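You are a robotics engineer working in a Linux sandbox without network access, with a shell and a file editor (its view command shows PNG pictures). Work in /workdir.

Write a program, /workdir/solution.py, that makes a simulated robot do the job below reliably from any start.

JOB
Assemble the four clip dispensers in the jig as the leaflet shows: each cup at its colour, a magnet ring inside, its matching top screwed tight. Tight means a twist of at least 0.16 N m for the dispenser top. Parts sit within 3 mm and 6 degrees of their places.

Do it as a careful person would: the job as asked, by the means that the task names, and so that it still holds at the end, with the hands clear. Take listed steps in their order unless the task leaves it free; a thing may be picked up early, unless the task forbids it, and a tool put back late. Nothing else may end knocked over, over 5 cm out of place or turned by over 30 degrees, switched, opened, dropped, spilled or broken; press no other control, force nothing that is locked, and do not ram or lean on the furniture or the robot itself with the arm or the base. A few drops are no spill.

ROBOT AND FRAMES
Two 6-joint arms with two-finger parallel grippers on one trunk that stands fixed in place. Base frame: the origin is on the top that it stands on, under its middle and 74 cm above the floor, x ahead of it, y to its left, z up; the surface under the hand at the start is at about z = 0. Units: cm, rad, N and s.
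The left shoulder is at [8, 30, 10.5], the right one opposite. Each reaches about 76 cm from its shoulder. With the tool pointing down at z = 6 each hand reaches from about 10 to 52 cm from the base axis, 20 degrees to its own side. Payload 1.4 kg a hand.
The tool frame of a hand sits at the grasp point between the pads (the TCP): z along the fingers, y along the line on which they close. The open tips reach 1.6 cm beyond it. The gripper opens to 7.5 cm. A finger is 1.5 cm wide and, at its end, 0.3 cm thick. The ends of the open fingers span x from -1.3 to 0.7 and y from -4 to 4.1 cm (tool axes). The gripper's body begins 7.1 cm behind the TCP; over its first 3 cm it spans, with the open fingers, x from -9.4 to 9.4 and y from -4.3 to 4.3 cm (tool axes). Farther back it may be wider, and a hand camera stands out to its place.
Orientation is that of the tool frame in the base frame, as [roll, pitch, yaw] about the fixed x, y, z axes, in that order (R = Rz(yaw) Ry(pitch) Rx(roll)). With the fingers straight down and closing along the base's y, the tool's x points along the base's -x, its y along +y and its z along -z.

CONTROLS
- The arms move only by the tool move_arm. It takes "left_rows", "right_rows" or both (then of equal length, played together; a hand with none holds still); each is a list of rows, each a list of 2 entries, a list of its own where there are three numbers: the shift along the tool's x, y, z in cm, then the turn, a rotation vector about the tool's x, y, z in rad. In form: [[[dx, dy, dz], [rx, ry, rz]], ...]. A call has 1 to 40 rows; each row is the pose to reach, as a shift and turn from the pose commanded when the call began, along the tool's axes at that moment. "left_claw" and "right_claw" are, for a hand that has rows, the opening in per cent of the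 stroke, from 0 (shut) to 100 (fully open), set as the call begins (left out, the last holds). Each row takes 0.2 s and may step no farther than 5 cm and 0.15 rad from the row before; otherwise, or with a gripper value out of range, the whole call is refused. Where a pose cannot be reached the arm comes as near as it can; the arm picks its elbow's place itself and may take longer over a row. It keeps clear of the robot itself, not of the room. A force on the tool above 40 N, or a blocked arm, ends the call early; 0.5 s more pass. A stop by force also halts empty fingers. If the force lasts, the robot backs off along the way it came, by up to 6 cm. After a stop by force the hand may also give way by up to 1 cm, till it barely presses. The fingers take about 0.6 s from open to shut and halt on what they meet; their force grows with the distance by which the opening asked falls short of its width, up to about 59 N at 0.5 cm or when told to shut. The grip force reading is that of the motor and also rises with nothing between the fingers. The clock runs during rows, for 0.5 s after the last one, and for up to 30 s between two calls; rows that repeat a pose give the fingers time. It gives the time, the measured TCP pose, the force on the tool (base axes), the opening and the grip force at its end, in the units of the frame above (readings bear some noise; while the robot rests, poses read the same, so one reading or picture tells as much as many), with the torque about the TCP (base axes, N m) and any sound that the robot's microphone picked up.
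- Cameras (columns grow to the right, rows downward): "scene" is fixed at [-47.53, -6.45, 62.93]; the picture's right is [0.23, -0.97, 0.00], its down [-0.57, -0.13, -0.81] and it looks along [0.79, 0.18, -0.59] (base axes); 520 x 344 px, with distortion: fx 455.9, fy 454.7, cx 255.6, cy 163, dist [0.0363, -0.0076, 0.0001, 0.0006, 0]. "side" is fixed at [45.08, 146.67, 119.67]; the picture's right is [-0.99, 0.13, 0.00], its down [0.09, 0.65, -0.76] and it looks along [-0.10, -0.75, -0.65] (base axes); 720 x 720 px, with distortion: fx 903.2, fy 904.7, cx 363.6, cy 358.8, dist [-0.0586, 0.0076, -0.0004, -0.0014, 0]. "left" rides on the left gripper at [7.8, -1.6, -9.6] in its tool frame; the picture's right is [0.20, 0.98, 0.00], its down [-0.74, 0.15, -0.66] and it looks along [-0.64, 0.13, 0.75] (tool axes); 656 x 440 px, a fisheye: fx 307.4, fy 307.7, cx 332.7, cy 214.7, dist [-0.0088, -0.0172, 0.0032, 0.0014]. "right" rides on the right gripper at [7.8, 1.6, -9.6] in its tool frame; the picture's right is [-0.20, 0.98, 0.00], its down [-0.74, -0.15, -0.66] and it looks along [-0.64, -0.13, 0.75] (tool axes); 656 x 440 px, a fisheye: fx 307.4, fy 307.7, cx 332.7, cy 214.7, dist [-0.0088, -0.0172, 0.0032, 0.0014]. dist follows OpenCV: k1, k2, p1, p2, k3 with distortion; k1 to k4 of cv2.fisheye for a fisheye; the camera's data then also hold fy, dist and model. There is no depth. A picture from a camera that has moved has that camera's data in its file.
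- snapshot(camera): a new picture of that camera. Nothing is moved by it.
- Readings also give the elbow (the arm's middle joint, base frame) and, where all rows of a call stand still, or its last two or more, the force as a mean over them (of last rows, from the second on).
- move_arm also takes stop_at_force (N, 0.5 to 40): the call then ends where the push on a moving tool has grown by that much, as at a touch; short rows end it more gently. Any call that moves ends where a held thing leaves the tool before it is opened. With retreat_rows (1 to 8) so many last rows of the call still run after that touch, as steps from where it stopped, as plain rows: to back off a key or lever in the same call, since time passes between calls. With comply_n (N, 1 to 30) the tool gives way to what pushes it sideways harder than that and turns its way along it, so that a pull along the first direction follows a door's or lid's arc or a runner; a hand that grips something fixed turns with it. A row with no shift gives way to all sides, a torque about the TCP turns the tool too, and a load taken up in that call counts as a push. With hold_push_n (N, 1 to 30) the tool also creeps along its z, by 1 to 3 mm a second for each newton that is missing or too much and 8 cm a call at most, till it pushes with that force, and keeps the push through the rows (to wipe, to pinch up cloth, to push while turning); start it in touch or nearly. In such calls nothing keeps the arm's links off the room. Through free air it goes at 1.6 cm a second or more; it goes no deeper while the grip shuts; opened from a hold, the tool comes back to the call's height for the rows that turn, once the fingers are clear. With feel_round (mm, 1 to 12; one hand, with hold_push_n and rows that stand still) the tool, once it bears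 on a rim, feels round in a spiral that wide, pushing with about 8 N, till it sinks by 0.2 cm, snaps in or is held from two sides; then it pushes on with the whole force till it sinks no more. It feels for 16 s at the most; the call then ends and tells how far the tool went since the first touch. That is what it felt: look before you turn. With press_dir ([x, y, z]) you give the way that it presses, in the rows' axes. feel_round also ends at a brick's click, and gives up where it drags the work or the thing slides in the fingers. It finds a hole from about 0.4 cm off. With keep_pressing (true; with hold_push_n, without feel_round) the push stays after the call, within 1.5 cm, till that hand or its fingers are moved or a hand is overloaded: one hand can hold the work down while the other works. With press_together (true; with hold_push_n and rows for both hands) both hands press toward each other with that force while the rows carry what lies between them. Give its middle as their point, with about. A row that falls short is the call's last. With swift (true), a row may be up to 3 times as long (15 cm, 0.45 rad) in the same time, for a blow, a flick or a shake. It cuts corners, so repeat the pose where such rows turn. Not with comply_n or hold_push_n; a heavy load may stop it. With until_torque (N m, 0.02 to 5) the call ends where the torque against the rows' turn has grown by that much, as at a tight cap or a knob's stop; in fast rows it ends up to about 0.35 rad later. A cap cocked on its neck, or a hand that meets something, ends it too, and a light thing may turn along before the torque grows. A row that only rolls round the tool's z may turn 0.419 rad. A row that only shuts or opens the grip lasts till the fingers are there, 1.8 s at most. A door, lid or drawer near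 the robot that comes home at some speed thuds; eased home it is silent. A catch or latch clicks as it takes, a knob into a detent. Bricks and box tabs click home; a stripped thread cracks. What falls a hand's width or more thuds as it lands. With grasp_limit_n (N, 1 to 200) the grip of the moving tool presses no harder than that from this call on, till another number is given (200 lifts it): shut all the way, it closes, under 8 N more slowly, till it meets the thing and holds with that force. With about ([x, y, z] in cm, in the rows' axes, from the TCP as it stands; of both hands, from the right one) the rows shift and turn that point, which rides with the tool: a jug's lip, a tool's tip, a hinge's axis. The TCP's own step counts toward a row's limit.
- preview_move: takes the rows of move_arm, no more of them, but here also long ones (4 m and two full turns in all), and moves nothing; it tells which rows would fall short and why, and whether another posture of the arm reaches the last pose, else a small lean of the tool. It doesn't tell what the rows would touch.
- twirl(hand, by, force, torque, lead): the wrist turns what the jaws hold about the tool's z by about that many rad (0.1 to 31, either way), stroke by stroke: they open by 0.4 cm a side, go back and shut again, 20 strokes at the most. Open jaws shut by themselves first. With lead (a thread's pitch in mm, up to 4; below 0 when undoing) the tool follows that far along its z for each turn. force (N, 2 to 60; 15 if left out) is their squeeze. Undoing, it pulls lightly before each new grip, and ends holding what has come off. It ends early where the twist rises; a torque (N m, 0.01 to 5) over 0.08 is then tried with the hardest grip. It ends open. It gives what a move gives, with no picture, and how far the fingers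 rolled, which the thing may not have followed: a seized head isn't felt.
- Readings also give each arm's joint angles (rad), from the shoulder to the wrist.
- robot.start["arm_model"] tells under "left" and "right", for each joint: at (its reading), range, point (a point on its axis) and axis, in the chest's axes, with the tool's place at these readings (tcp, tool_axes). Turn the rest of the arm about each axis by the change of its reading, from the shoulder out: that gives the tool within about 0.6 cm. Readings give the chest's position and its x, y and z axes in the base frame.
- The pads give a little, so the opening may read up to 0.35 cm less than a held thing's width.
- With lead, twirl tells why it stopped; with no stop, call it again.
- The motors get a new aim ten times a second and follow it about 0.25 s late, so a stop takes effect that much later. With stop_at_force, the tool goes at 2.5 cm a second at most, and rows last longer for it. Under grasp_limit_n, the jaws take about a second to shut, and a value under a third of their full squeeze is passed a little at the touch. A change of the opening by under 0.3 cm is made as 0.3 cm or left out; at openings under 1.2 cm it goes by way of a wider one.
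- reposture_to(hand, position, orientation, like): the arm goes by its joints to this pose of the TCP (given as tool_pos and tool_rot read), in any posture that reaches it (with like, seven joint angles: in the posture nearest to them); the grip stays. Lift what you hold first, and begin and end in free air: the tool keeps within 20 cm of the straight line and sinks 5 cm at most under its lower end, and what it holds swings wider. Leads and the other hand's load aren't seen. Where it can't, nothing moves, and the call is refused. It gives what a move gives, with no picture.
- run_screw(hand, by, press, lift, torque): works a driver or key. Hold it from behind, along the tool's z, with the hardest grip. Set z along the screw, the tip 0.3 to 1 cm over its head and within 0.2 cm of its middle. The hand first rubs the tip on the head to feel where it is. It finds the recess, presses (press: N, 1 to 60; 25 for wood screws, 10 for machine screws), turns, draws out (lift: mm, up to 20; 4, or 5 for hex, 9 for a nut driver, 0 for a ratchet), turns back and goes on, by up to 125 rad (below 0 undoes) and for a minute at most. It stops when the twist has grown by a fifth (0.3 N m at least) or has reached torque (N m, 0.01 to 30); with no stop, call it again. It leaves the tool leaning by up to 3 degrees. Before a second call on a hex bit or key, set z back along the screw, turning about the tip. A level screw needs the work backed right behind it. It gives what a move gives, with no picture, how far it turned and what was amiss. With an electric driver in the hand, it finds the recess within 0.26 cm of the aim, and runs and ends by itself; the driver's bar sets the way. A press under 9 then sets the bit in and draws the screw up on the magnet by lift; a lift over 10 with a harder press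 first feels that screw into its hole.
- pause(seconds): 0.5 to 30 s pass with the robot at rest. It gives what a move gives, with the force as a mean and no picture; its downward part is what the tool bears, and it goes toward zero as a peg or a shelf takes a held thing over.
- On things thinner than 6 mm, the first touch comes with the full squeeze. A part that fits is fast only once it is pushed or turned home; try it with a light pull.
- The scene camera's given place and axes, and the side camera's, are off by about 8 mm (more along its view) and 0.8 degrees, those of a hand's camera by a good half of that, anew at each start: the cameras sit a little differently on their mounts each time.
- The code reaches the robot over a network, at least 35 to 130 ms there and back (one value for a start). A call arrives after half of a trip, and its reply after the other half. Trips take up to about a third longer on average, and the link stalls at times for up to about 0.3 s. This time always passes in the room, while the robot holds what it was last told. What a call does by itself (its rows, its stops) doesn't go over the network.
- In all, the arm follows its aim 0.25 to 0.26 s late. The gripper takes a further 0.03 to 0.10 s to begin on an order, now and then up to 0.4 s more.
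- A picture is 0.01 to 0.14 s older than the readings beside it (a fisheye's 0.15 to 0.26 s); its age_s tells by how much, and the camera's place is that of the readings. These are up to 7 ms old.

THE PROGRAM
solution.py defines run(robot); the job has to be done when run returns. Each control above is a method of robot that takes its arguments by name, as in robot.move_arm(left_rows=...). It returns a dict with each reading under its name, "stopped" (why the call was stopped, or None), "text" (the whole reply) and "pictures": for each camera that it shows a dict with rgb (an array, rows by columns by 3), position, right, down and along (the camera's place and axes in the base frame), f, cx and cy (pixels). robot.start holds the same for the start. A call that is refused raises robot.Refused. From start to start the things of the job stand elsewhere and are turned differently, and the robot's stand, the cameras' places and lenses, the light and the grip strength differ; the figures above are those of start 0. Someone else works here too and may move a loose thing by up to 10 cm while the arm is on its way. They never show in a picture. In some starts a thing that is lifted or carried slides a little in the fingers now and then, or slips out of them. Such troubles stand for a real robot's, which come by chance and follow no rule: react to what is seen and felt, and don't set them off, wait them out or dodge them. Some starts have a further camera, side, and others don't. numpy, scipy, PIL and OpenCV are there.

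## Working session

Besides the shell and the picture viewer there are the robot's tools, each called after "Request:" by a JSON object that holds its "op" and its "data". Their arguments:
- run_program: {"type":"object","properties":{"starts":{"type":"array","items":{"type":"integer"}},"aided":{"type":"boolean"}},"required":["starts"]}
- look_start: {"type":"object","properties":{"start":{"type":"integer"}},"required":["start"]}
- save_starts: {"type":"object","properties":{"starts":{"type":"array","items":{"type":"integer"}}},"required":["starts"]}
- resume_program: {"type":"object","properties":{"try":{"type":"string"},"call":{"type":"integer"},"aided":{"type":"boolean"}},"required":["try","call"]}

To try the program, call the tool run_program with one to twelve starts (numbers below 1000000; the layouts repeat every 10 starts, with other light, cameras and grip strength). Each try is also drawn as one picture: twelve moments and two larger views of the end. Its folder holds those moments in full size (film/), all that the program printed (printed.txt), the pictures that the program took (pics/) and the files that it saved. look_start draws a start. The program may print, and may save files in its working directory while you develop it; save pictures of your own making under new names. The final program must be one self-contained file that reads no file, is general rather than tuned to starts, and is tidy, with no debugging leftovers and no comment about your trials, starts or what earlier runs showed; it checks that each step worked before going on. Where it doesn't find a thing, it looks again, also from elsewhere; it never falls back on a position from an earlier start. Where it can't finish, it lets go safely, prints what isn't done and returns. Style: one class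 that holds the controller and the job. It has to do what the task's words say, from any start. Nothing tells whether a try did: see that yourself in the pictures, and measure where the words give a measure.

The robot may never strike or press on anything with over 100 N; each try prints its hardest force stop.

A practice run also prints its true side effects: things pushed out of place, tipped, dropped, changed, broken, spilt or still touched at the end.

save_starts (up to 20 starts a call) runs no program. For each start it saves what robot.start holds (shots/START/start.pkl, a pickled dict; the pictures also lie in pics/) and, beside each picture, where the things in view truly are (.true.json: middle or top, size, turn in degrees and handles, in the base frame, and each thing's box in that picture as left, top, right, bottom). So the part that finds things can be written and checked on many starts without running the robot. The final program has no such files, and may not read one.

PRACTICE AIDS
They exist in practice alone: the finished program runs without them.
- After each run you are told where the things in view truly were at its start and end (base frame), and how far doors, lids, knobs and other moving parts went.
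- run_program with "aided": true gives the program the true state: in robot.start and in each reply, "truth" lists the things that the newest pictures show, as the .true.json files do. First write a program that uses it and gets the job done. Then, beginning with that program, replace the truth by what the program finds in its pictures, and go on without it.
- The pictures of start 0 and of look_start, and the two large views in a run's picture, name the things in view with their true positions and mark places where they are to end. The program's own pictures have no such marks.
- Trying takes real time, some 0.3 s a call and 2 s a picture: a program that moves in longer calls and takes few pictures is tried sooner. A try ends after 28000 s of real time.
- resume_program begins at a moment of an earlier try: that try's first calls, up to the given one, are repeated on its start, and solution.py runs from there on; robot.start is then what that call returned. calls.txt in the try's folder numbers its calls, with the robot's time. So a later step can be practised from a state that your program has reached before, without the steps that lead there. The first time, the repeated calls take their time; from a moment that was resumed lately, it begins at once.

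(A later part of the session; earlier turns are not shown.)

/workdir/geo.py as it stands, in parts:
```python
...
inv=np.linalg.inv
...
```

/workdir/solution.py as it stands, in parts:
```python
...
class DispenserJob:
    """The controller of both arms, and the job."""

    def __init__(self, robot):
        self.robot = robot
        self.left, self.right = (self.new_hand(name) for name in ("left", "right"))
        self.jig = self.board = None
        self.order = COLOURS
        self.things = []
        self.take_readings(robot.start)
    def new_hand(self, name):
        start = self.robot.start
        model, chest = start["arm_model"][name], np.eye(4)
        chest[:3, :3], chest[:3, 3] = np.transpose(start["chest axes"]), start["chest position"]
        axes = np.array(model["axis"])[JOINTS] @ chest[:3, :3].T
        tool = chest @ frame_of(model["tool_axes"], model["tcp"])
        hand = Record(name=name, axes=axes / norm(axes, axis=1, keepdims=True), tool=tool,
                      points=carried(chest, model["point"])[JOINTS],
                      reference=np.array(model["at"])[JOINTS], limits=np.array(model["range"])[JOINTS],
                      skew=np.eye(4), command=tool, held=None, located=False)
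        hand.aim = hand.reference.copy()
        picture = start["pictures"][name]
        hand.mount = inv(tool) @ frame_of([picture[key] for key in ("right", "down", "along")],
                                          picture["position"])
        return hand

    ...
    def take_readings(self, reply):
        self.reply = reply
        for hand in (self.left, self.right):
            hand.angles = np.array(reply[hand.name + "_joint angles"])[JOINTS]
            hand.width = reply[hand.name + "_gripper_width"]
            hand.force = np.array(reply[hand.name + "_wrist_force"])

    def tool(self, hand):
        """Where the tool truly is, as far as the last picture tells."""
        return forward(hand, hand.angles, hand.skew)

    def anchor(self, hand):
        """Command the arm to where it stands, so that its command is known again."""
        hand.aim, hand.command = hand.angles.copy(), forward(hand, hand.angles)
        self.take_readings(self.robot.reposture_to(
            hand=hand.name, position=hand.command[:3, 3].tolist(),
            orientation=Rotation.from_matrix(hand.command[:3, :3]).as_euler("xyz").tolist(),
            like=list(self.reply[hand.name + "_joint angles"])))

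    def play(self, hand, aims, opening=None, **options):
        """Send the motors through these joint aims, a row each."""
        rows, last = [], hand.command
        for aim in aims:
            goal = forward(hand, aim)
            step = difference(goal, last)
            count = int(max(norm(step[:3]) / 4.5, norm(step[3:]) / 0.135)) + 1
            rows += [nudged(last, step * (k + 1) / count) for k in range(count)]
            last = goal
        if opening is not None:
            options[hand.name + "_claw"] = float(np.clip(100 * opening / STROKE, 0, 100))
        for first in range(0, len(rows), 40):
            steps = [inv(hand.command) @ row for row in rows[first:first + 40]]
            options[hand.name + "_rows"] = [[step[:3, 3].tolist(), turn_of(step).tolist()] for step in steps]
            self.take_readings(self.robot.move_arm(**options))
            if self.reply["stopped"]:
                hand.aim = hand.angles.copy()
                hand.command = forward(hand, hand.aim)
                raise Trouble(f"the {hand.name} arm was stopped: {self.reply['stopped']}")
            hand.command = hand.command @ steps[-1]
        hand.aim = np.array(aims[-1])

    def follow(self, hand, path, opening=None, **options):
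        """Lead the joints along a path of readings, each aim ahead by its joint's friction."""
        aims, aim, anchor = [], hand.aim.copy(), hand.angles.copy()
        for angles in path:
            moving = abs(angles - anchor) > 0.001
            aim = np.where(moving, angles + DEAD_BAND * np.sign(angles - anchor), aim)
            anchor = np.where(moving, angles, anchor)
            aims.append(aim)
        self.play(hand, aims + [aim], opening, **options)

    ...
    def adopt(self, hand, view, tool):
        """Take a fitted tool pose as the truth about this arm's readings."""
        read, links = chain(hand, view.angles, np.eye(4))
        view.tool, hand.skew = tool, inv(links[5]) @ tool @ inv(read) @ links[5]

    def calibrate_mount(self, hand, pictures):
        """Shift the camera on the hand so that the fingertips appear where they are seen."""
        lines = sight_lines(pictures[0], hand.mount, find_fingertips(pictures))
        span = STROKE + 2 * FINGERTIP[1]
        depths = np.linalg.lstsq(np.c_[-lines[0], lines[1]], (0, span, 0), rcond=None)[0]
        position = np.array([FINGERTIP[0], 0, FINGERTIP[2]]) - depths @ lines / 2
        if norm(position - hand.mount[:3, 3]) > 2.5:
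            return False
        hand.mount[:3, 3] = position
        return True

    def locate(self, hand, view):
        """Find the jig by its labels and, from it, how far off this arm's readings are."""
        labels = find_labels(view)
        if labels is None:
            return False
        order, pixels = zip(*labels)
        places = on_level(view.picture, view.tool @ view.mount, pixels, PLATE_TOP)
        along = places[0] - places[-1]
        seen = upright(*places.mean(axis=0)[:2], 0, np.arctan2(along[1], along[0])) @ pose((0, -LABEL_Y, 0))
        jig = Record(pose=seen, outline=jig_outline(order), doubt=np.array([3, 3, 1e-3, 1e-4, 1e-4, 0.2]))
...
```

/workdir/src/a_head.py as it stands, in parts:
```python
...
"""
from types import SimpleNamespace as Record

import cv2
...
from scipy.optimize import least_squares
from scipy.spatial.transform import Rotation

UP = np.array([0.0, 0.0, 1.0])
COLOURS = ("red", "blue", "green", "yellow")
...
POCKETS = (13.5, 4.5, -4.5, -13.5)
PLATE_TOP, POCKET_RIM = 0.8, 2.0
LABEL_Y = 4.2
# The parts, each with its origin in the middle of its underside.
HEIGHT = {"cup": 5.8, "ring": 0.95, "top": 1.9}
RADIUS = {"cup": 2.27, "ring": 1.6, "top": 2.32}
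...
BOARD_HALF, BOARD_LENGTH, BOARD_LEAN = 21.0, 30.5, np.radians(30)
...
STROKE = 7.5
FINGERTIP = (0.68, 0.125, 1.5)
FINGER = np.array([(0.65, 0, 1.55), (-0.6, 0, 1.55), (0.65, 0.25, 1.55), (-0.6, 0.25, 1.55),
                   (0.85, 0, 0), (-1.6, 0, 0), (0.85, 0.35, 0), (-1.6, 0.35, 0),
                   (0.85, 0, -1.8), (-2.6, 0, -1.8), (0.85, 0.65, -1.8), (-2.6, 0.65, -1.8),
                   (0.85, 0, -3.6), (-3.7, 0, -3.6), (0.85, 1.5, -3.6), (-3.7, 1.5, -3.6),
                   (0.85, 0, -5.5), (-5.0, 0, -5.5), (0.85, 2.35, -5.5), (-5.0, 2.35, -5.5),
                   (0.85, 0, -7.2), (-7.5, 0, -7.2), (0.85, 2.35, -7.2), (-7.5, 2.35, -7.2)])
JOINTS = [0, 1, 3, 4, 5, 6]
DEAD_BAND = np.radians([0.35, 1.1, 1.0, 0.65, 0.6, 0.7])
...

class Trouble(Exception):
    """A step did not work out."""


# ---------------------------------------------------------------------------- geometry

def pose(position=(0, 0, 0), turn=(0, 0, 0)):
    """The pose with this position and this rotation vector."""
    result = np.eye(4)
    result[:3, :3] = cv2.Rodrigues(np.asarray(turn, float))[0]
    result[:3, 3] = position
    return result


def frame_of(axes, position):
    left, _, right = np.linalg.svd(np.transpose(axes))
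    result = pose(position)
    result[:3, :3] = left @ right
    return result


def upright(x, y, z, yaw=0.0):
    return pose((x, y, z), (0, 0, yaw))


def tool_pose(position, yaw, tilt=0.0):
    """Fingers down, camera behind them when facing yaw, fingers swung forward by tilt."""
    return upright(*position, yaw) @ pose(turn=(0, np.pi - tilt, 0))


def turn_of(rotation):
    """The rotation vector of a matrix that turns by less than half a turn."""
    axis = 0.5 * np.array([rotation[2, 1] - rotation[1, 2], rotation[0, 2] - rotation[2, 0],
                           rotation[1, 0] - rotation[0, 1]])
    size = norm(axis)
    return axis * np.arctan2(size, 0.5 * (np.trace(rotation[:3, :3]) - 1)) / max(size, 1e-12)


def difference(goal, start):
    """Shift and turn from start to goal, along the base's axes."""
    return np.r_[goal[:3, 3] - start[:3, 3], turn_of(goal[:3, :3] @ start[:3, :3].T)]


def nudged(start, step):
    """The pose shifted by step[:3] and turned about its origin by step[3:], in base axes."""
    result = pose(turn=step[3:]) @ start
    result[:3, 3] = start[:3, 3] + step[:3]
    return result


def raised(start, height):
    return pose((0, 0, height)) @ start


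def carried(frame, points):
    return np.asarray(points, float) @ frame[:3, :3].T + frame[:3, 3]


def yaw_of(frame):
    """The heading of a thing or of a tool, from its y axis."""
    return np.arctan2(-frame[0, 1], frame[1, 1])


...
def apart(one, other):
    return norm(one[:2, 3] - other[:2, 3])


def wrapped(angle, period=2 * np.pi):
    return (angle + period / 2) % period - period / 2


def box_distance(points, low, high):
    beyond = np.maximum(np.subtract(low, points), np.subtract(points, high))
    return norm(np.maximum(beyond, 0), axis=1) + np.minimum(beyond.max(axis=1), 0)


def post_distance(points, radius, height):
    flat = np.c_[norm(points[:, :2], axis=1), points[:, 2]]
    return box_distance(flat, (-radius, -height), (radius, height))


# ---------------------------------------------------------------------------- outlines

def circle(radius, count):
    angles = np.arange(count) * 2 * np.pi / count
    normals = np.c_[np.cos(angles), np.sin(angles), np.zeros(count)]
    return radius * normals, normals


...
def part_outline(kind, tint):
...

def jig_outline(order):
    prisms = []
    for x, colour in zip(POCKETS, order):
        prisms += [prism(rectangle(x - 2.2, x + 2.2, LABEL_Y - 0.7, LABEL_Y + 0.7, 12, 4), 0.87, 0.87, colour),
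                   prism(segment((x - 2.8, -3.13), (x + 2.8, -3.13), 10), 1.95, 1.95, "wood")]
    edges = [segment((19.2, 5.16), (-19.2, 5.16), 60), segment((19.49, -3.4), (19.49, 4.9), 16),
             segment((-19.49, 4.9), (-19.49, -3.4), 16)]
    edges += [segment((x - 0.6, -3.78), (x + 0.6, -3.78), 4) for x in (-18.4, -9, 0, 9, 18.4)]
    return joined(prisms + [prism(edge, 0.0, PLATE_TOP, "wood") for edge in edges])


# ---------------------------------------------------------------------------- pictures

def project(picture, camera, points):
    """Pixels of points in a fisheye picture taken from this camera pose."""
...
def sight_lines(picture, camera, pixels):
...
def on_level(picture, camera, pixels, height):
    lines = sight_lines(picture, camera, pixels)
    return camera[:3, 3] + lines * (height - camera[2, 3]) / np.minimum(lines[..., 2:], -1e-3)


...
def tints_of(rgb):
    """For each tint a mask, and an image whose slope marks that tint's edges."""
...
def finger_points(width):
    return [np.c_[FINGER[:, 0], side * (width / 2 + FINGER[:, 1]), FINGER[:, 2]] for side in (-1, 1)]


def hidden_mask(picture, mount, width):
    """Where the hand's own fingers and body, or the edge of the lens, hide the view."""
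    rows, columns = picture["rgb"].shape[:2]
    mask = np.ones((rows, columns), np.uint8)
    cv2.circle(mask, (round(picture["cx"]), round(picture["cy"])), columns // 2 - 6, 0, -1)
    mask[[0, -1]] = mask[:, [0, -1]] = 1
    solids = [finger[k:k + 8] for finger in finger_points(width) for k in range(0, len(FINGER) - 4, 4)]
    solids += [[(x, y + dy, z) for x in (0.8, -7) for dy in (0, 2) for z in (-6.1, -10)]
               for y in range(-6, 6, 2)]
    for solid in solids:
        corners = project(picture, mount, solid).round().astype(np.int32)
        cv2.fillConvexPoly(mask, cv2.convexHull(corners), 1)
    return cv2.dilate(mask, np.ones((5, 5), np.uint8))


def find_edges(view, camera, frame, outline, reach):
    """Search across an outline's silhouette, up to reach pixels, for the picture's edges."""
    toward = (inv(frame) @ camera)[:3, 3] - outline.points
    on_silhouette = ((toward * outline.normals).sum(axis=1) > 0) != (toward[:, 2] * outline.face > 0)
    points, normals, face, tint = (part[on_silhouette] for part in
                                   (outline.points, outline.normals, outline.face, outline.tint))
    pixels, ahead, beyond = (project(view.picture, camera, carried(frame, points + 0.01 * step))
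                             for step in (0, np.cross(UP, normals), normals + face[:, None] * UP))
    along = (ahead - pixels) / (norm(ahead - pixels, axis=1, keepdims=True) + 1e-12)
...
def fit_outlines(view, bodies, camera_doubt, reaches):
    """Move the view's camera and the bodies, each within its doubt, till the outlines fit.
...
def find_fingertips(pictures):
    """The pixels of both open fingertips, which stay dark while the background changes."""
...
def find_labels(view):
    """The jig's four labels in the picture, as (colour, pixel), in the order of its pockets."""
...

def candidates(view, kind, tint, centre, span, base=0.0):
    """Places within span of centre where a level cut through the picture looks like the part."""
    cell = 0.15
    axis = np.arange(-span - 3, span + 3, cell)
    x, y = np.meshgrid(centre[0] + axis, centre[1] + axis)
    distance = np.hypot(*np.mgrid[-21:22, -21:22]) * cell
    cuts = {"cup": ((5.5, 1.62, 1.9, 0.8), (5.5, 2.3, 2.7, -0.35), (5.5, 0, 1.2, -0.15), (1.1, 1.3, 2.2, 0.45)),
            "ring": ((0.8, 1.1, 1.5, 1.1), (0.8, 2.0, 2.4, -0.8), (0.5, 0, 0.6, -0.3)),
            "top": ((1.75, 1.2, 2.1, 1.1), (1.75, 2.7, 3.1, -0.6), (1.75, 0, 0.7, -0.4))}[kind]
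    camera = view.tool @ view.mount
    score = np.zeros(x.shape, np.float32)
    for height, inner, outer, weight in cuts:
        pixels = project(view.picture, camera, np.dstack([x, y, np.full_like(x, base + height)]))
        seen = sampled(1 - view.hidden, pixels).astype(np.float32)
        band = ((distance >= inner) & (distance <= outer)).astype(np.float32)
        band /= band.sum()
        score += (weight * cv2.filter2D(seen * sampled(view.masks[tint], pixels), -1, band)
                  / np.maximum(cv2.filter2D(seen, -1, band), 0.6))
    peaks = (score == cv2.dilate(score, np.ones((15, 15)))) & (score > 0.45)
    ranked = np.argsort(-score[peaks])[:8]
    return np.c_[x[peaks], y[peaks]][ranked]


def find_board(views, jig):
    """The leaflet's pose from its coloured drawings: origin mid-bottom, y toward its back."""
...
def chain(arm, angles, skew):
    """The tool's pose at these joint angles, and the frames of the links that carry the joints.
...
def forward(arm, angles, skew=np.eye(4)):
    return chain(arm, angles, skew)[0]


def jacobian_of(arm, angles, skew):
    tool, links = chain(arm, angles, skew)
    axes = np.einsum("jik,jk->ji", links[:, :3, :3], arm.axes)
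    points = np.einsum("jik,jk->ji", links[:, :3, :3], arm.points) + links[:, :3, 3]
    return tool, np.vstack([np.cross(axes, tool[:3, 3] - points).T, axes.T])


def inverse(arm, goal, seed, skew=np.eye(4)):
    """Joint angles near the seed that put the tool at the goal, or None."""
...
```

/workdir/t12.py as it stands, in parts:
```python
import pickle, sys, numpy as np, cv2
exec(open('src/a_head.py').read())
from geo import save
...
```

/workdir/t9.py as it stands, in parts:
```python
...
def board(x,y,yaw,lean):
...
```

```bash
cd /workdir; python3 - <<'EOF'
s=open('src/a_head.py').read()
a=s.index('JOINTS = [0, 1'); b=s.index('class Trouble')
s=s[:a]+'''BODY = np.array([(x, y, -8.8, 1.9) for x in (-7.6, -4.4, -1.2) for y in (-2.8, 0, 2.8)]
                + [(-4.4, 0, z, 3.5) for z in (-12, -16, -20, -24)] + [(3, 0, -11.5, 1.8)])

# The arm's six joints among its readings, and how far friction makes each trail its aim.
JOINTS = [0, 1, 3, 4, 5, 6]
SHOULDER, WRIST = 1, [3, 4, 5]
LAG = np.radians([[0.33, 1.2, 1.0, 0.7, 0.7, 0.58], [0.4, 0.85, 0.75, 0.6, 0.7, 0.58]])

# A grasp puts the point of the pads at (x, z) of the tool against this height of the part.
PAD_POINT = {"cup": (-0.3, 0.0), "ring": (-0.05, 1.3), "top": (-0.15, 1.0)}
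GRIP_HEIGHT = {"cup": 3.7, "ring": 0.65, "top": 1.05}
GRIP_FORCE = {"cup": 30, "ring": 40, "top": 40}

# Places to look from, as (position, yaw, tilt) for the left hand.
LOOKOUTS = (((30, 20, 18), -0.5, 0), ((39, 27, 15), -0.6, 0), ((20, 8, 16), -1.1, 0),
            ((42, 33, 16), 0.1, 0.3), ((20, 22, 18), -0.6, 0), ((28, 34, 18), 0.2, 0),
            ((54, 32, 14), 0, 0.5), ((14, 10, 18), -1.4, -0.1))

# Doubts: standard deviations of a pose's shift and turn.
FIXED = np.full(6, 1e-5)
DRIFT = np.array([0.25, 0.25, 0.25, 0.01, 0.01, 0.01])
IN_HAND = np.array([0.4, 0.1, 0.4, 0.02, 0.15, 0.02])
LYING = {"cup": np.array([1, 1, 0.02, 1e-3, 1e-3, 0.5]),
         "ring": np.array([1, 1, 0.02, 1e-3, 1e-3, 1e-4]),
         "top": np.array([1, 1, 0.02, 1e-3, 1e-3, 1e-4])}


'''+s[b:]
a=s.index('def box_distance')
s=s[:a]+'''def backed(tool, distance):
    return tool @ pose((0, 0, -distance))


def eased(length, pace):
    """Shares of a way, a row each, that begin and end slowly and never step beyond pace."""
    count = int(1.3 * length / pace) + 4
    return (1 - np.cos(np.pi * np.arange(1, count + 1) / count)) / 2


'''+s[a:]
a=s.index('# ---------------------------------------------------------------------------- outlines')
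s=s[:a]+'''def part_distance(part, points):
    points = carried(inv(part.pose), points)
    radius, height = RADIUS[part.kind], HEIGHT[part.kind]
    if part.kind == "cup":
        return box_distance(points, (-radius, -radius, 0), (radius, radius, height))
    return post_distance(points, radius, height)


def jig_distance(jig, points):
    points = carried(inv(jig), points)
    return np.minimum(box_distance(points, (-19.5, -3.8, -1), (19.5, 5.2, PLATE_TOP)),
                      box_distance(points, (-16.7, -3.2, -1), (16.7, 3.2, POCKET_RIM)))


def board_distance(board, points):
    """The leaflet with its rear support, as a wedge."""
    x, y, z = carried(inv(board), points).T
    face = np.max([z * np.sin(BOARD_LEAN) - y * np.cos(BOARD_LEAN), -y, y - 19.5 + 0.13 * z,
                   z - BOARD_LENGTH * np.cos(BOARD_LEAN)], axis=0)
    return box_distance(np.c_[x, face], (-BOARD_HALF, -99), (BOARD_HALF, 0))


def trunk_distance(points):
    """The camera pole on its foot, and the two arms' pedestals."""
    pole = points + np.outer(np.maximum(points[:, 2] - 10, 0), (0.3, 0, 0))
    pedestal = np.c_[points[:, 0] - 6, abs(points[:, 1]) - 30, points[:, 2]]
    return np.min([post_distance(points, 5, 5), post_distance(points, 3.5, 10),
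                   post_distance(pole, 2.2, 99), post_distance(pedestal, 5, 14),
                   box_distance(pedestal, (-3.5, -10, -1), (3.5, 10, 1))], axis=0)


'''+s[a:]
a=s.index('def hidden_mask'); b=s.index('def find_edges')
s=s[:a]+'''def covered(mask, picture, camera, solids):
    """The mask with these convex solids painted into it."""
    painted = np.zeros_like(mask)
    for solid in solids:
        corners = project(picture, camera, solid).round().astype(np.int32)
        cv2.fillConvexPoly(painted, cv2.convexHull(corners), 1)
    return mask | cv2.dilate(painted, np.ones((5, 5), np.uint8))


def hidden_mask(picture, mount, width):
    """Where the hand's own fingers and body, or the edge of the lens, hide the view."""
    rows, columns = picture["rgb"].shape[:2]
    mask = np.ones((rows, columns), np.uint8)
    cv2.circle(mask, (round(picture["cx"]), round(picture["cy"])), columns // 2 - 8, 0, -1)
    mask[:3] = mask[-3:] = 1
    solids = [finger[k:k + 8] for finger in finger_points(width) for k in range(0, len(FINGER) - 4, 4)]
    solids += [[(x, y + dy, z) for x in (0.8, -7) for dy in (0, 2) for z in (-6.1, -10)]
               for y in range(-6, 6, 2)]
    return covered(mask, picture, mount, solids)


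'''+s[b:]
open('src/a_head.py','w').write(s)
EOF
cat > src/b_ctrl.py <<'EOF'


class DispenserJob:
    """The controller of both arms, and the job."""

    def __init__(self, robot):
        self.robot = robot
        self.left, self.right = (self.new_hand(name) for name in ("left", "right"))
        self.jig = self.board = None
        self.order = COLOURS
        self.loose = []
        self.placed = {}
        self.take_readings(robot.start)

    def new_hand(self, name):
        start = self.robot.start
        model, chest = start["arm_model"][name], frame_of(start["chest axes"], start["chest position"])
        axes = np.array(model["axis"])[JOINTS] @ chest[:3, :3].T
        hand = Record(name=name, axes=axes / norm(axes, axis=1, keepdims=True),
                      points=carried(chest, model["point"])[JOINTS],
                      tool=chest @ frame_of(model["tool_axes"], model["tcp"]),
                      reference=np.array(model["at"])[JOINTS], limits=np.array(model["range"])[JOINTS],
                      side=1 if name == "left" else -1, skew=np.eye(4), held=None, located=False)
        picture = start["pictures"][name]
        hand.mount = inv(hand.tool) @ frame_of([picture[key] for key in ("right", "down", "along")],
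                                               picture["position"])
        return hand

    # ------------------------------------------------------------------------ motors

    def take_readings(self, reply):
        self.reply = reply
        for hand in (self.left, self.right):
            hand.angles = np.array(reply[hand.name + "_joint angles"])[JOINTS]
            hand.width = reply[hand.name + "_gripper_width"]

    def tool(self, hand):
        """Where the tool truly is, as far as the last picture tells."""
        return forward(hand, hand.angles, hand.skew)

    def anchor(self, hand):
        """Command the arm to where it stands, so that its command is known again."""
        hand.aim, hand.command = hand.angles.copy(), forward(hand, hand.angles)
        self.take_readings(self.robot.reposture_to(
            hand=hand.name, position=hand.command[:3, 3].tolist(),
            orientation=Rotation.from_matrix(hand.command[:3, :3]).as_euler("xyz").tolist(),
            like=list(self.reply[hand.name + "_joint angles"])))

    def play(self, hand, aims, opening=None, **options):
        """Send the motors through these joint aims, a row each."""
        rows, last = [], hand.command
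        for aim in aims:
            goal = forward(hand, aim)
            step = difference(goal, last)
            count = int(max(norm(step[:3]) / 4.5, norm(step[3:]) / 0.135)) + 1
            rows += [nudged(last, step * (k + 1) / count) for k in range(count)]
            last = goal
        if opening is not None:
            options[hand.name + "_claw"] = float(np.clip(100 * opening / STROKE, 0, 100))
        for first in range(0, len(rows), 40):
            steps = [inv(hand.command) @ row for row in rows[first:first + 40]]
            options[hand.name + "_rows"] = [[step[:3, 3].tolist(), turn_of(step).tolist()] for step in steps]
            self.take_readings(self.robot.move_arm(**options))
            if self.reply["stopped"]:
                reason = self.reply["stopped"]
                self.anchor(hand)
                raise Trouble(f"the {hand.name} arm was stopped: {reason}")
            hand.command = hand.command @ steps[-1]
        hand.aim = np.array(aims[-1])

    def follow(self, hand, path, relax=True, **options):
        """Lead the joints along a path of readings, each aim ahead by its joint's friction."""
        aims, lead, turned = [], np.zeros(6), hand.angles
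        for angles in path:
            moving = abs(angles - turned) > 0.001
            lead = np.where(moving, np.where(angles > turned, LAG[1], -LAG[0]), lead)
            turned = np.where(moving, angles, turned)
            aims.append(angles + lead)
        self.play(hand, aims + [aims[-1]] * 2 + [path[-1]] * relax, **options)

    def grip(self, hand, opening, **options):
        self.play(hand, [hand.aim], opening, **options)

    def trim(self, hand, steps):
        """Turn some joints a little and leave the others stuck in their friction."""
        way = np.sign(steps)
        ahead = np.maximum(way * (hand.aim - hand.angles), np.where(way > 0, LAG[1], LAG[0]))
        start = np.where(way, hand.angles + way * ahead, hand.aim)
        self.play(hand, [start + steps * share for share in (0, 0.35, 0.7, 1, 1)])

    # ------------------------------------------------------------------------ ways

    def posture(self, hand, goal, seed=None):
        """The joint readings at which the tool is truly at the goal, or None."""
        if seed is None:
            bearing = self.bearing(hand, goal)
            seed = (-hand.side * bearing, 0.5, 1.4, 1.1, 1.57, hand.side * wrapped(yaw_of(goal) - bearing))
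        angles = inverse(hand, goal, seed, hand.skew)
        if angles is None or angles[2] < 0.45:
            return None
        return angles if (abs(angles - hand.limits.mean(axis=1)) < np.ptp(hand.limits, axis=1) / 2 - 0.05).all() else None

    def bearing(self, hand, frame):
        return np.arctan2(*(frame[:3, 3] - hand.points[0])[1::-1])

    def line(self, hand, angles, goal, pace=3.0):
        """Postures along the straight way from these angles to the goal, or None."""
        start, path = forward(hand, angles, hand.skew), []
        step = difference(goal, start)
        for share in eased(max(norm(step[:3]), 30 * norm(step[3:])), pace):
            angles = inverse(hand, nudged(start, step * share), angles, hand.skew)
            if angles is None:
                return None
            path.append(angles)
        return path

    def swing(self, hand, start, end):
        """Postures from start to end with the joints turning evenly and the height kept even."""
        first, last = (forward(hand, angles, hand.skew) for angles in (start, end))
        path = []
        for share in eased(max(apart(first, last), 30 * abs(end - start).max()), 3.0):
            angles = start + share * (end - start)
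            tool = forward(hand, angles, hand.skew)
            tool[2, 3] = first[2, 3] + share * (last[2, 3] - first[2, 3])
            level = self.posture(hand, tool, angles)
            path.append(angles if level is None else level)
        return path

    def hull(self, hand, angles, width):
        """Balls that fill the forearm, the hand and its load: centres and radii."""
        tool, links = chain(hand, angles, hand.skew)
        elbow, wrist, motor = (carried(links[k], hand.points[k]) for k in (2, 3, 4))
        fine = np.vstack(finger_points(width))
        fine = np.vstack([fine, (fine[::2] + fine[1::2]) / 2])
        if hand.held:
            fine = np.vstack([fine, carried(hand.held.pose, hand.held.outline.points[::4])])
        centres = np.vstack([carried(tool, np.vstack([fine, BODY[:, :3], hand.mount[:3, 3]])),
                             motor, np.linspace(wrist, elbow, 5)])
        return centres, np.r_[np.zeros(len(fine)), BODY[:, 3], 2.2, 4.5, np.full(5, 3.5)]

    def clearance(self, hand, angles, width, ignore=None):
        """The least distance from this posture to the room, the parts and the other arm."""
        points, radii = self.hull(hand, angles, width)
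        other = self.right if hand is self.left else self.left
        centres, sizes = self.hull(other, other.angles, other.width)
        gaps = [points[:, 2] + 1.0 * (radii == 0), trunk_distance(points) - 1,
                (cdist(points, centres) - sizes).min(axis=1) - 2]
        gaps += [part_distance(part, points) for part in self.parts() if part is not ignore]
        if self.jig:
            gaps.append(jig_distance(self.jig.pose, points))
        if self.board is not None:
            gaps.append(board_distance(self.board, points) - 0.5)
        return (np.min(gaps, axis=0) - radii).min()

    def lifted(self, hand, angles, height):
        """The posture drawn back along the fingers toward this height, as far as the arm reaches."""
        tool = forward(hand, angles, hand.skew)
        for distance in np.arange((tool[2, 3] - height) / tool[2, 2], 0.5, -1.5):
            higher = self.posture(hand, backed(tool, distance), angles)
            if higher is not None:
                return higher
        return angles

    def routes(self, hand, end):
        """Ways to a posture, the lowest and most direct first."""
        for height, radius in product((0, 4.5, 6.5, 8.5, 11, 14, 18, 23), (None, 27)):
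            up, over = (self.lifted(hand, angles, height) for angles in (hand.angles, end))
            stations = [up, over]
            if radius:
                for angles in (up, over):
                    tool = forward(hand, angles, hand.skew)
                    bearing = self.bearing(hand, tool)
                    tool[:2, 3] = hand.points[0, :2] + radius * np.array([np.cos(bearing), np.sin(bearing)])
                    tool[2, 3] = max(height, tool[2, 3])
                    stations.insert(-1, self.posture(hand, tool, angles))
            if any(station is None for station in stations):
                continue
            legs = [self.swing(hand, *pair) for pair in zip(stations, stations[1:])]
            if up is not hand.angles:
                legs.insert(0, self.line(hand, hand.angles, forward(hand, up, hand.skew)))
            if over is not end:
                legs.append(self.line(hand, over, forward(hand, end, hand.skew)))
            if all(legs):
                yield sum(legs, [])

    def travel(self, hand, goal, opening=None):
        """Take the tool to the goal by a way that keeps clear of everything."""
        end = self.posture(hand, goal)
        if end is None:
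            raise Trouble(f"the {hand.name} arm does not reach")
        width = max(hand.width, opening or 0)
        best, least = None, 1.2
        for path in self.routes(hand, end):
            room = np.array([self.clearance(hand, angles, width) for angles in path])
            places = np.array([forward(hand, angles, hand.skew)[:3, 3] for angles in path])
            wanted = np.minimum(*(room[k] - 0.2 + 0.25 * norm(places - places[k], axis=1) for k in (0, -1)))
            shortfall = (np.minimum(wanted, 2.0) - room).max()
            if shortfall < least:
                best, least = path, shortfall
            if shortfall <= 0:
                break
        if best is None:
            raise Trouble(f"the {hand.name} arm has no free way")
        trace('travel', hand.name, goal[:3, 3], len(best), 'short', least, 'zmax', max(forward(hand, a)[2, 3] for a in best))  #D
        self.follow(hand, best, opening=opening)

    def move(self, hand, goal, pace=2.0, **options):
        path = self.line(hand, hand.angles, goal, pace)
        if path is None:
            raise Trouble(f"the {hand.name} arm does not reach")
        self.follow(hand, path, **options)

    # ------------------------------------------------------------------------ looking

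    def parts(self):
        return self.loose + list(self.placed.values())

    def snapshot(self, hand):
        picture = self.robot.snapshot(camera=hand.name)["pictures"][hand.name]
        return Record(picture=picture, angles=hand.angles.copy(), width=hand.width)

    def prepare(self, hand, view):
        view.masks, view.slopes = tints_of(view.picture["rgb"])
        view.hidden = hidden_mask(view.picture, hand.mount, view.width)
        view.mount, view.tool = hand.mount, forward(hand, view.angles, hand.skew)
        return view

    def adopt(self, hand, view, tool):
        """Take a fitted tool pose as the truth about this arm's readings."""
        read, links = chain(hand, view.angles, np.eye(4))
        view.tool, hand.skew = tool, inv(links[5]) @ tool @ inv(read) @ links[5]

    def calibrate_mount(self, hand, views):
        """Shift the camera on the hand so that the fingertips appear where they are seen."""
        pictures = [self.robot.start["pictures"][hand.name]] + [view.picture for view in views]
        lines = sight_lines(pictures[0], hand.mount, find_fingertips(pictures))
        span = STROKE + 2 * FINGERTIP[1]
        depths = np.linalg.lstsq(np.c_[-lines[0], lines[1]], (0, span, 0), rcond=None)[0]
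        position = np.array([FINGERTIP[0], 0, FINGERTIP[2]]) - depths @ lines / 2
        trace('mount', position)  #D
        if norm(position - hand.mount[:3, 3]) > 2.5:
            return False
        hand.mount[:3, 3] = position
        return True

    def locate_jig(self, hand, view):
        """Find the jig by its labels and, from it, how far off this arm's readings are."""
        labels = find_labels(view)
        if labels is None:
            return False
        order, pixels = zip(*labels)
        places = on_level(view.picture, view.tool @ view.mount, pixels, PLATE_TOP)
        along = places[0] - places[-1]
        seen = upright(*places.mean(axis=0)[:2], 0, np.arctan2(along[1], along[0])) @ pose((0, -LABEL_Y, 0))
        jig = Record(outline=jig_outline(order), doubt=np.array([3, 3, 1e-3, 1e-4, 1e-4, 0.2]))
        doubt = np.array([0.1, 0.1, 0.5, 0.05, 0.05, 0.005])
        spots = [(x, LABEL_Y, PLATE_TOP) for x in POCKETS]

        def gaps(steps):
            frame, tool = nudged(seen, steps[6:] * jig.doubt), nudged(view.tool, steps[:6] * doubt)
            return np.r_[(project(view.picture, tool @ view.mount, carried(frame, spots)) - pixels).ravel(), steps]

        steps = least_squares(gaps, np.zeros(12)).x
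        jig.pose = nudged(seen, steps[6:] * jig.doubt)
        rough = altered(view, tool=nudged(view.tool, steps[:6] * doubt))
        tool = fit_outlines(rough, [jig], doubt, (9, 6, 4, 2.5, 2.5))
        if jig.match < 0.55:
            return False
        self.order = order
        self.jig = altered(jig, pose=upright(*jig.pose[:2, 3], 0, yaw_of(jig.pose)), doubt=FIXED)
        self.adopt(hand, view, tool)
        hand.located = True
        return True

    def square_up(self, hand, views):
        """Shift and turn the jig so that the hand's places, as seen from it, agree with the readings."""
        seen, read = (np.array([tool[:2, 3] @ (1, 1j) for tool in tools]) for tools in
                      ([view.tool for view in views], [forward(hand, view.angles) for view in views]))
        turn = np.angle(np.vdot(seen - seen.mean(), read - read.mean()))
        shift = read.mean() - seen.mean() * np.exp(1j * turn)
        change = upright(shift.real, shift.imag, 0, turn)
        self.jig.pose = change @ self.jig.pose
        return change

    def register(self, hand, view, reaches=(14, 9, 5, 3, 2.5), doubt=DRIFT):
        """Fit the camera to the jig and to the known parts together; they follow the fit."""
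        camera = inv(view.tool @ view.mount)
        parts = [part for part in self.parts() if norm(carried(camera, part.pose[:3, 3])) < 30]
        trials = [altered(body) for body in [self.jig] + parts]
        self.adopt(hand, view, fit_outlines(view, trials, doubt, reaches))
        view.jig_hits = trials[0].hits
        for part in self.parts():
            part.seen = False
        for part, trial in zip(parts, trials[1:]):
            part.seen = trial.match > 0.5 and trial.hits > 14
            part.stat = trial.hits, round(trial.match, 2)  #D
            if part.seen and trial.share > 0.3:
                part.pose = trial.pose

    def watch_load(self, hand, view):
        """Measure how the held part sits in the fingers, and mask it for the other fits."""
        part = altered(hand.held, doubt=IN_HAND)
        fit_outlines(altered(view, tool=np.eye(4)), [part], FIXED, (16, 10, 6, 4, 2.5, 2.5))
        trace('  load', part.hits, part.match, difference(part.pose, hand.held.pose) * DEG)  #D
        if part.match < 0.45:
            raise Trouble(f"the {part.kind} is not seen in the fingers")
        hand.held.pose = part.pose
        view.hidden = covered(view.hidden, view.picture, view.mount, [carried(part.pose, part.outline.points)])

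    def look(self, hand):
        view = self.prepare(hand, self.snapshot(hand))
        if hand.held:
            self.watch_load(hand, view)
        before = view.tool  #D
        self.register(hand, view)
        trace('  look', view.jig_hits, [(p.kind[0] + p.tint[0], p.stat) for p in self.parts() if p.seen][:4], difference(view.tool, before) * DEG)  #D
        return view

    def detect(self, view, kind, tint):
        """All parts of this kind and tint that stand on the table in this view, the surest first."""
        camera = view.tool @ view.mount
        centre = camera[:2, 3] + 12 * camera[:2, 2]
        found = []
        for x, y in candidates(view, kind, tint, centre, 26):
            sight = np.linspace((x, y, 0), camera[:3, 3], 12)
            if board_distance(self.board, sight).min() < 0.5 or jig_distance(self.jig.pose, sight[:1]) < 0:
                continue
            trials = [new_part(kind, tint, upright(x, y, 0, yaw))
                      for yaw in (np.arange(4) * np.pi / 8 if kind == "cup" else [0])]
            for trial in trials:
                fit_outlines(view, [trial], FIXED, (5, 3, 2.5))
            best = max(trials, key=lambda trial: trial.hits)
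            if best.match > 0.55 and best.share > 0.5 and best.hits > 20:
                found.append(best)
        found.sort(key=lambda part: -part.hits)
        return [part for index, part in enumerate(found)
                if all(apart(part.pose, other.pose) > 2.5 for other in found[:index])]

    def unplaced(self, kind, tint):
        """How many parts of this kind and tint have to lie on the table."""
        away = list(self.placed.values()) + [hand.held for hand in (self.left, self.right) if hand.held]
        return (4 if kind == "ring" else 1) - sum((part.kind, part.tint) == (kind, tint) for part in away)

    def lying(self, kind, tint):
        return [part for part in self.loose if (part.kind, part.tint) == (kind, tint)]

    def forget(self, part):
        self.loose = [other for other in self.loose if other is not part]

    def scan(self, view):
        """Search a view for all loose parts; a sighting replaces the nearest or oldest record."""
        for kind, tint in PARTS:
            count = self.unplaced(kind, tint)
            for part in self.detect(view, kind, tint)[:count] if count else []:
                known = self.lying(kind, tint)
                same = [other for other in known if apart(other.pose, part.pose) < 2.5]
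                if not same: trace('  new', kind, tint, part.pose[:2, 3], deg(yaw_of(part.pose)), part.hits, part.match, [k.pose[:2, 3] for k in known])  #D
                if same or len(known) >= count:
                    self.forget((same or sorted(known, key=lambda other: other.seen))[0])
                part.doubt = 0.3 * part.doubt
                self.loose.append(part)

    def lookout(self, hand, index):
        (x, y, z), yaw, tilt = LOOKOUTS[index]
        return tool_pose((x, hand.side * y, z), hand.side * yaw, tilt)

    def survey(self):
        """Look round with the left hand for the jig, the leaflet and the parts."""
        hand, views = self.left, []
        self.anchor(hand)
        for index in range(len(LOOKOUTS)):
            if self.jig and index > 3:
                break
            self.travel(hand, self.lookout(hand, index), STROKE)
            views.append(self.snapshot(hand))
            if index > 0 and not self.jig and self.calibrate_mount(hand, views):
                if any(self.locate_jig(hand, self.prepare(hand, view)) for view in views):
                    for view in views:
                        self.register(hand, self.prepare(hand, view))
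                    self.board = find_board(views, self.jig.pose)[0]
        if not self.jig:
            raise Trouble("the jig is not to be seen")
        for view in views:
            self.register(hand, self.prepare(hand, view))
        change = self.square_up(hand, [view for view in views if view.jig_hits > 100])
        for view in views:
            self.adopt(hand, view, change @ view.tool)
        self.board, score = find_board(views, self.jig.pose)
        trace('jig', self.jig.pose[:2, 3], deg(yaw_of(self.jig.pose)), [v.jig_hits for v in views], 'board', self.board[:2, 3], deg(yaw_of(self.board)), score)  #D
        for view in views:
            self.scan(view)
EOF
python3 - <<'EOF'
s=open('/workdir/src/a_head.py').read()
s=s.replace("from types import SimpleNamespace as Record\n","from itertools import product\nfrom types import SimpleNamespace as Record\n")
s=s.replace("from scipy.spatial.transform","from scipy.spatial.distance import cdist\nfrom scipy.spatial.transform")
s=s.replace('''HEIGHT = {"cup"''','''PARTS = [*product(["cup"], COLOURS), ("ring", "black"), *product(["top"], COLOURS)]
HEIGHT = {"cup"''')
s=s.replace('''    """A step did not work out."""
''','''    """A step did not work out."""


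def altered(record, **changes):
    return Record(**{**vars(record), **changes})
''')
s=s.replace('''def jig_outline''','''def new_part(kind, tint, frame):
    return Record(kind=kind, tint=tint, pose=frame, outline=part_outline(kind, tint),
                  doubt=LYING[kind], seen=True)


def jig_outline''')
s=s.replace('''def candidates(view, kind, tint, centre, span, base=0.0):''','''def candidates(view, kind, tint, centre, span):''').replace("np.full_like(x, base + height)","np.full_like(x, height)")
open('/workdir/src/a_head.py','w').write(s)
EOF
cat > src/c_job.py <<'EOF'

    # ------------------------------------------------------------------------ fine motion

    def correction(self, hand, goal, joints, twist):
        """Turns of these joints alone that best take the tool to the goal, and the error left."""
        tool, jacobian = jacobian_of(hand, hand.angles, hand.skew)
        error, steps = difference(goal, tool), np.zeros(6)
        weights = np.array([1, 1, 1, 1, 1, twist])
        steps[joints] = np.linalg.lstsq(jacobian[:, joints] * weights[:, None], error * weights, rcond=None)[0]
        return steps, error - jacobian @ steps

    def hover(self, hand, goal, gap):
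        """The pose from which the shoulder alone lowers the tool by gap into the goal."""
        angles = self.posture(hand, goal, hand.angles)
        if angles is None:
            raise Trouble(f"the {hand.name} arm does not reach")
        angles[SHOULDER] += gap / jacobian_of(hand, angles, hand.skew)[1][2, SHOULDER]
        return forward(hand, angles, hand.skew)

    def line_up(self, hand, sight, gap, tolerance):
        """Come to hover gap over the pose that sight() measures, and trim with the wrist."""
        goal = sight()
        for attempt in range(10):
            steps, rest = self.correction(hand, goal, [SHOULDER] + WRIST, 3)
            miss = self.correction(hand, goal, [SHOULDER], 0)[1]
            height = self.tool(hand)[2, 3] - goal[2, 3]
            trace(' line_up', attempt, 'miss', miss * DEG, 'h', height, 'rest tilt', deg(norm(rest[3:5])), deg(steps))  #D
            if norm(rest[3:5]) > 0.035 or norm(miss[:2]) > 0.9 or not 0.3 * gap < height < gap + 0.5:
                self.move(hand, self.hover(hand, goal, gap), 1.0)
            elif norm(miss[:2]) > tolerance * (1 + attempt / 8) or abs(miss[5]) > 0.02:
                steps[SHOULDER] = 0
                self.trim(hand, np.where(abs(steps) > 0.0015, steps, 0))
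            else:
                return goal
            goal = sight()
        raise Trouble(f"the {hand.name} hand does not line up")

    def sink(self, hand, height, relax=True):
        """Lower the tool to this height by the shoulder alone."""
        tool, jacobian = jacobian_of(hand, hand.angles, hand.skew)
        step = np.eye(6)[SHOULDER] * (height - tool[2, 3]) / jacobian[2, SHOULDER]
        self.follow(hand, [hand.angles + share * step for share in eased(abs(height - tool[2, 3]), 0.4)], relax)

    # ------------------------------------------------------------------------ picking

    def grasp_pose(self, part, yaw, tilt):
        """The tool's pose for taking a part, at the yaw nearest to this one that its shape allows."""
        if part.kind == "cup":
            yaw += wrapped(yaw_of(part.pose) - yaw, np.pi / 2)
        x, z = PAD_POINT[part.kind]
        return tool_pose(carried(part.pose, GRIP_HEIGHT[part.kind] * UP), yaw, tilt) @ pose((-x, 0, -z))

    def room_at(self, hand, tool, width, ignore):
        """The clearance at a pose and on the way down to it; -inf where the arm does not reach."""
        room, angles = np.inf, None
        for distance in (0, 2, 5):
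            angles = self.posture(hand, backed(tool, distance), angles)
            if angles is None:
                return -np.inf
            room = min(room, self.clearance(hand, angles, width, ignore))
        return room

    def best_grasp(self, hand, part, tilts):
        """The grasp that has the most room for the least tilt and twist, or None."""
        bearing = self.bearing(hand, part.pose)
        twists = np.radians(np.arange(-105, 106, 15))
        if part.kind == "cup":
            twists = wrapped(yaw_of(part.pose) - bearing, np.pi / 2) + np.radians([-90, 0, 90])
        options = sorted((3 * abs(tilt) + 0.5 * abs(twist), twist, tilt) for twist in twists for tilt in tilts)
        best = None
        for cost, twist, tilt in options:
            if best and best.cost <= cost:
                break
            room = self.room_at(hand, self.grasp_pose(part, bearing + twist, tilt), open_for(part), part)
            cost += 4 * max(1.2 - room, 0)
            if room > 0.3 and not (best and best.cost <= cost):
                best = Record(hand=hand, part=part, yaw=bearing + twist, tilt=tilt, cost=cost, room=room)
        return best

    def plan_pick(self, parts):
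        """The best grasp among these parts: upright by the left hand if possible."""
        for hands, tilts in (([self.left], [0]), ([self.left, self.right], np.radians(np.arange(-20, 60, 7.5)[::1] + 5))):
            grasps = [self.best_grasp(hand, part, tilts) for hand in hands for part in parts]
            grasps = [grasp for grasp in grasps if grasp and (grasp.room > 0.6 or len(hands) > 1)]
            if grasps:
                return min(grasps, key=lambda grasp: grasp.cost)
        raise Trouble(f"no {parts[0].kind} can be reached")

    def pick(self, grasp):
        """Take a part up; the hand ends just above the table."""
        hand, part = grasp.hand, grasp.part
        trace('PICK', hand.name, part.kind, part.tint, part.pose[:2, 3], 'yaw', deg(grasp.yaw), 'tilt', deg(grasp.tilt), 'room', grasp.room)  #D
        self.travel(hand, backed(self.grasp_pose(part, grasp.yaw, grasp.tilt), 5), open_for(part))
        self.scan(self.look(hand))
        found = [other for other in self.lying(part.kind, part.tint) if other.seen and apart(other.pose, part.pose) < 2]
        if not found:
            self.forget(part)
            raise Trouble(f"the {part.kind} is no longer where it was")
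        part = found[0]
        if self.room_at(hand, self.grasp_pose(part, grasp.yaw, grasp.tilt), open_for(part), part) < min(grasp.room, 0.8) - 0.3:
            raise Trouble(f"something is in the way of the {part.kind}")

        def sight():
            self.look(hand)
            if not part.seen:
                raise Trouble(f"the {part.kind} is not between the fingers")
            return self.grasp_pose(part, grasp.yaw, grasp.tilt)

        self.move(hand, self.hover(hand, self.grasp_pose(part, grasp.yaw, grasp.tilt), 0.8))
        goal = self.line_up(hand, sight, 0.8, 0.3 if part.kind == "cup" else 0.17)
        for _ in range(3):
            self.sink(hand, goal[2, 3])
            goal = sight()
            trace(' at grasp', difference(goal, self.tool(hand)) * DEG)  #D
            if abs(self.tool(hand)[2, 3] - goal[2, 3]) < (0.4 if part.kind == "cup" else 0.15):
                break
        self.grip(hand, 0, grasp_limit_n=GRIP_FORCE[part.kind])
        trace(' closed', hand.width, self.reply[hand.name + '_gripper_force'])  #D
        if abs(hand.width - 2 * RADIUS[part.kind] + 0.1) > 0.45:
            raise Trouble(f"the fingers missed the {part.kind}")
        tool = self.tool(hand)
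        self.forget(part)
        part.pose = inv(tool) @ upright(*part.pose[:3, 3], yaw_of(tool))
        part.pose[1, 3] = 0
        hand.held = part
        self.move(hand, raised(tool, 1.5))
        self.look(hand)

    def let_go(self, hand):
        """Open the fingers a little and draw them back; returns the part, at its pose."""
        part, tool = hand.held, self.tool(hand)
        self.grip(hand, open_for(part))
        part.pose, hand.held = tool @ part.pose, None
        self.move(hand, backed(self.tool(hand), 4.5))
        return part

    # ------------------------------------------------------------------------ setting down

    def free_spot(self, hand):
        """The nearest place on the table where the held part can be left for an upright grasp."""
        part, here = hand.held, self.tool(hand) @ hand.held.pose
        twist = yaw_of(here) - self.bearing(hand, here)
        places = carried(self.jig.pose, [(x, y, 0) for x in range(-32, 31, 2) for y in range(-8, 23, 2)])
        room = np.min([part_distance(other, places) for other in self.parts()]
                      + [jig_distance(self.jig.pose, places), board_distance(self.board, places),
                         trunk_distance(places)], axis=0)
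        order = np.argsort(norm(places - here[:3, 3], axis=1) + 6 * np.maximum(6.5 - room, 0))
        for place in places[order[room[order] > 4]]:
            spot = upright(*place, self.bearing(hand, pose(place)) + twist)
            if self.room_at(hand, raised(spot, 0.5) @ inv(part.pose), open_for(part), None) > 1.0:
                hand.held = None
                grasp = self.best_grasp(self.left, altered(part, pose=raised(spot, 0)), [0])
                hand.held = part
                if grasp and grasp.room > 1.1 and self.posture(self.left, raised(self.grasp_pose(grasp.part, grasp.yaw, 0), 8)) is not None:
                    return spot
        raise Trouble(f"there is no free place for the {part.kind}")

    def set_down(self, hand, spot):
        """Stand the held part on the table."""
        trace('SET DOWN', spot[:2, 3])  #D
        self.travel(hand, raised(spot, 1.5) @ inv(hand.held.pose))
        self.look(hand)
        self.move(hand, raised(spot, -0.25) @ inv(hand.held.pose), 0.5)
        trace(' down', difference(self.tool(hand) @ hand.held.pose, spot) * DEG)  #D
        part = self.let_go(hand)
        part.pose = upright(*part.pose[:2, 3], 0, yaw_of(part.pose))
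        self.loose.append(part)
        self.look(hand)

    def fetch(self, parts):
        """Get one of these parts into the upright left hand, by way of the table if need be."""
        grasp = self.plan_pick(parts)
        if grasp.tilt or grasp.hand is self.right:
            self.pick(grasp)
            self.set_down(grasp.hand, self.free_spot(grasp.hand))
            grasp = self.plan_pick(self.loose[-1:])
        self.pick(grasp)

    # ------------------------------------------------------------------------ assembling

    def pocket(self, slot):
        return self.jig.pose @ upright(POCKETS[slot], 0, PLATE_TOP, -np.pi / 2)

    def bring_over(self, hand, seat, height, twists):
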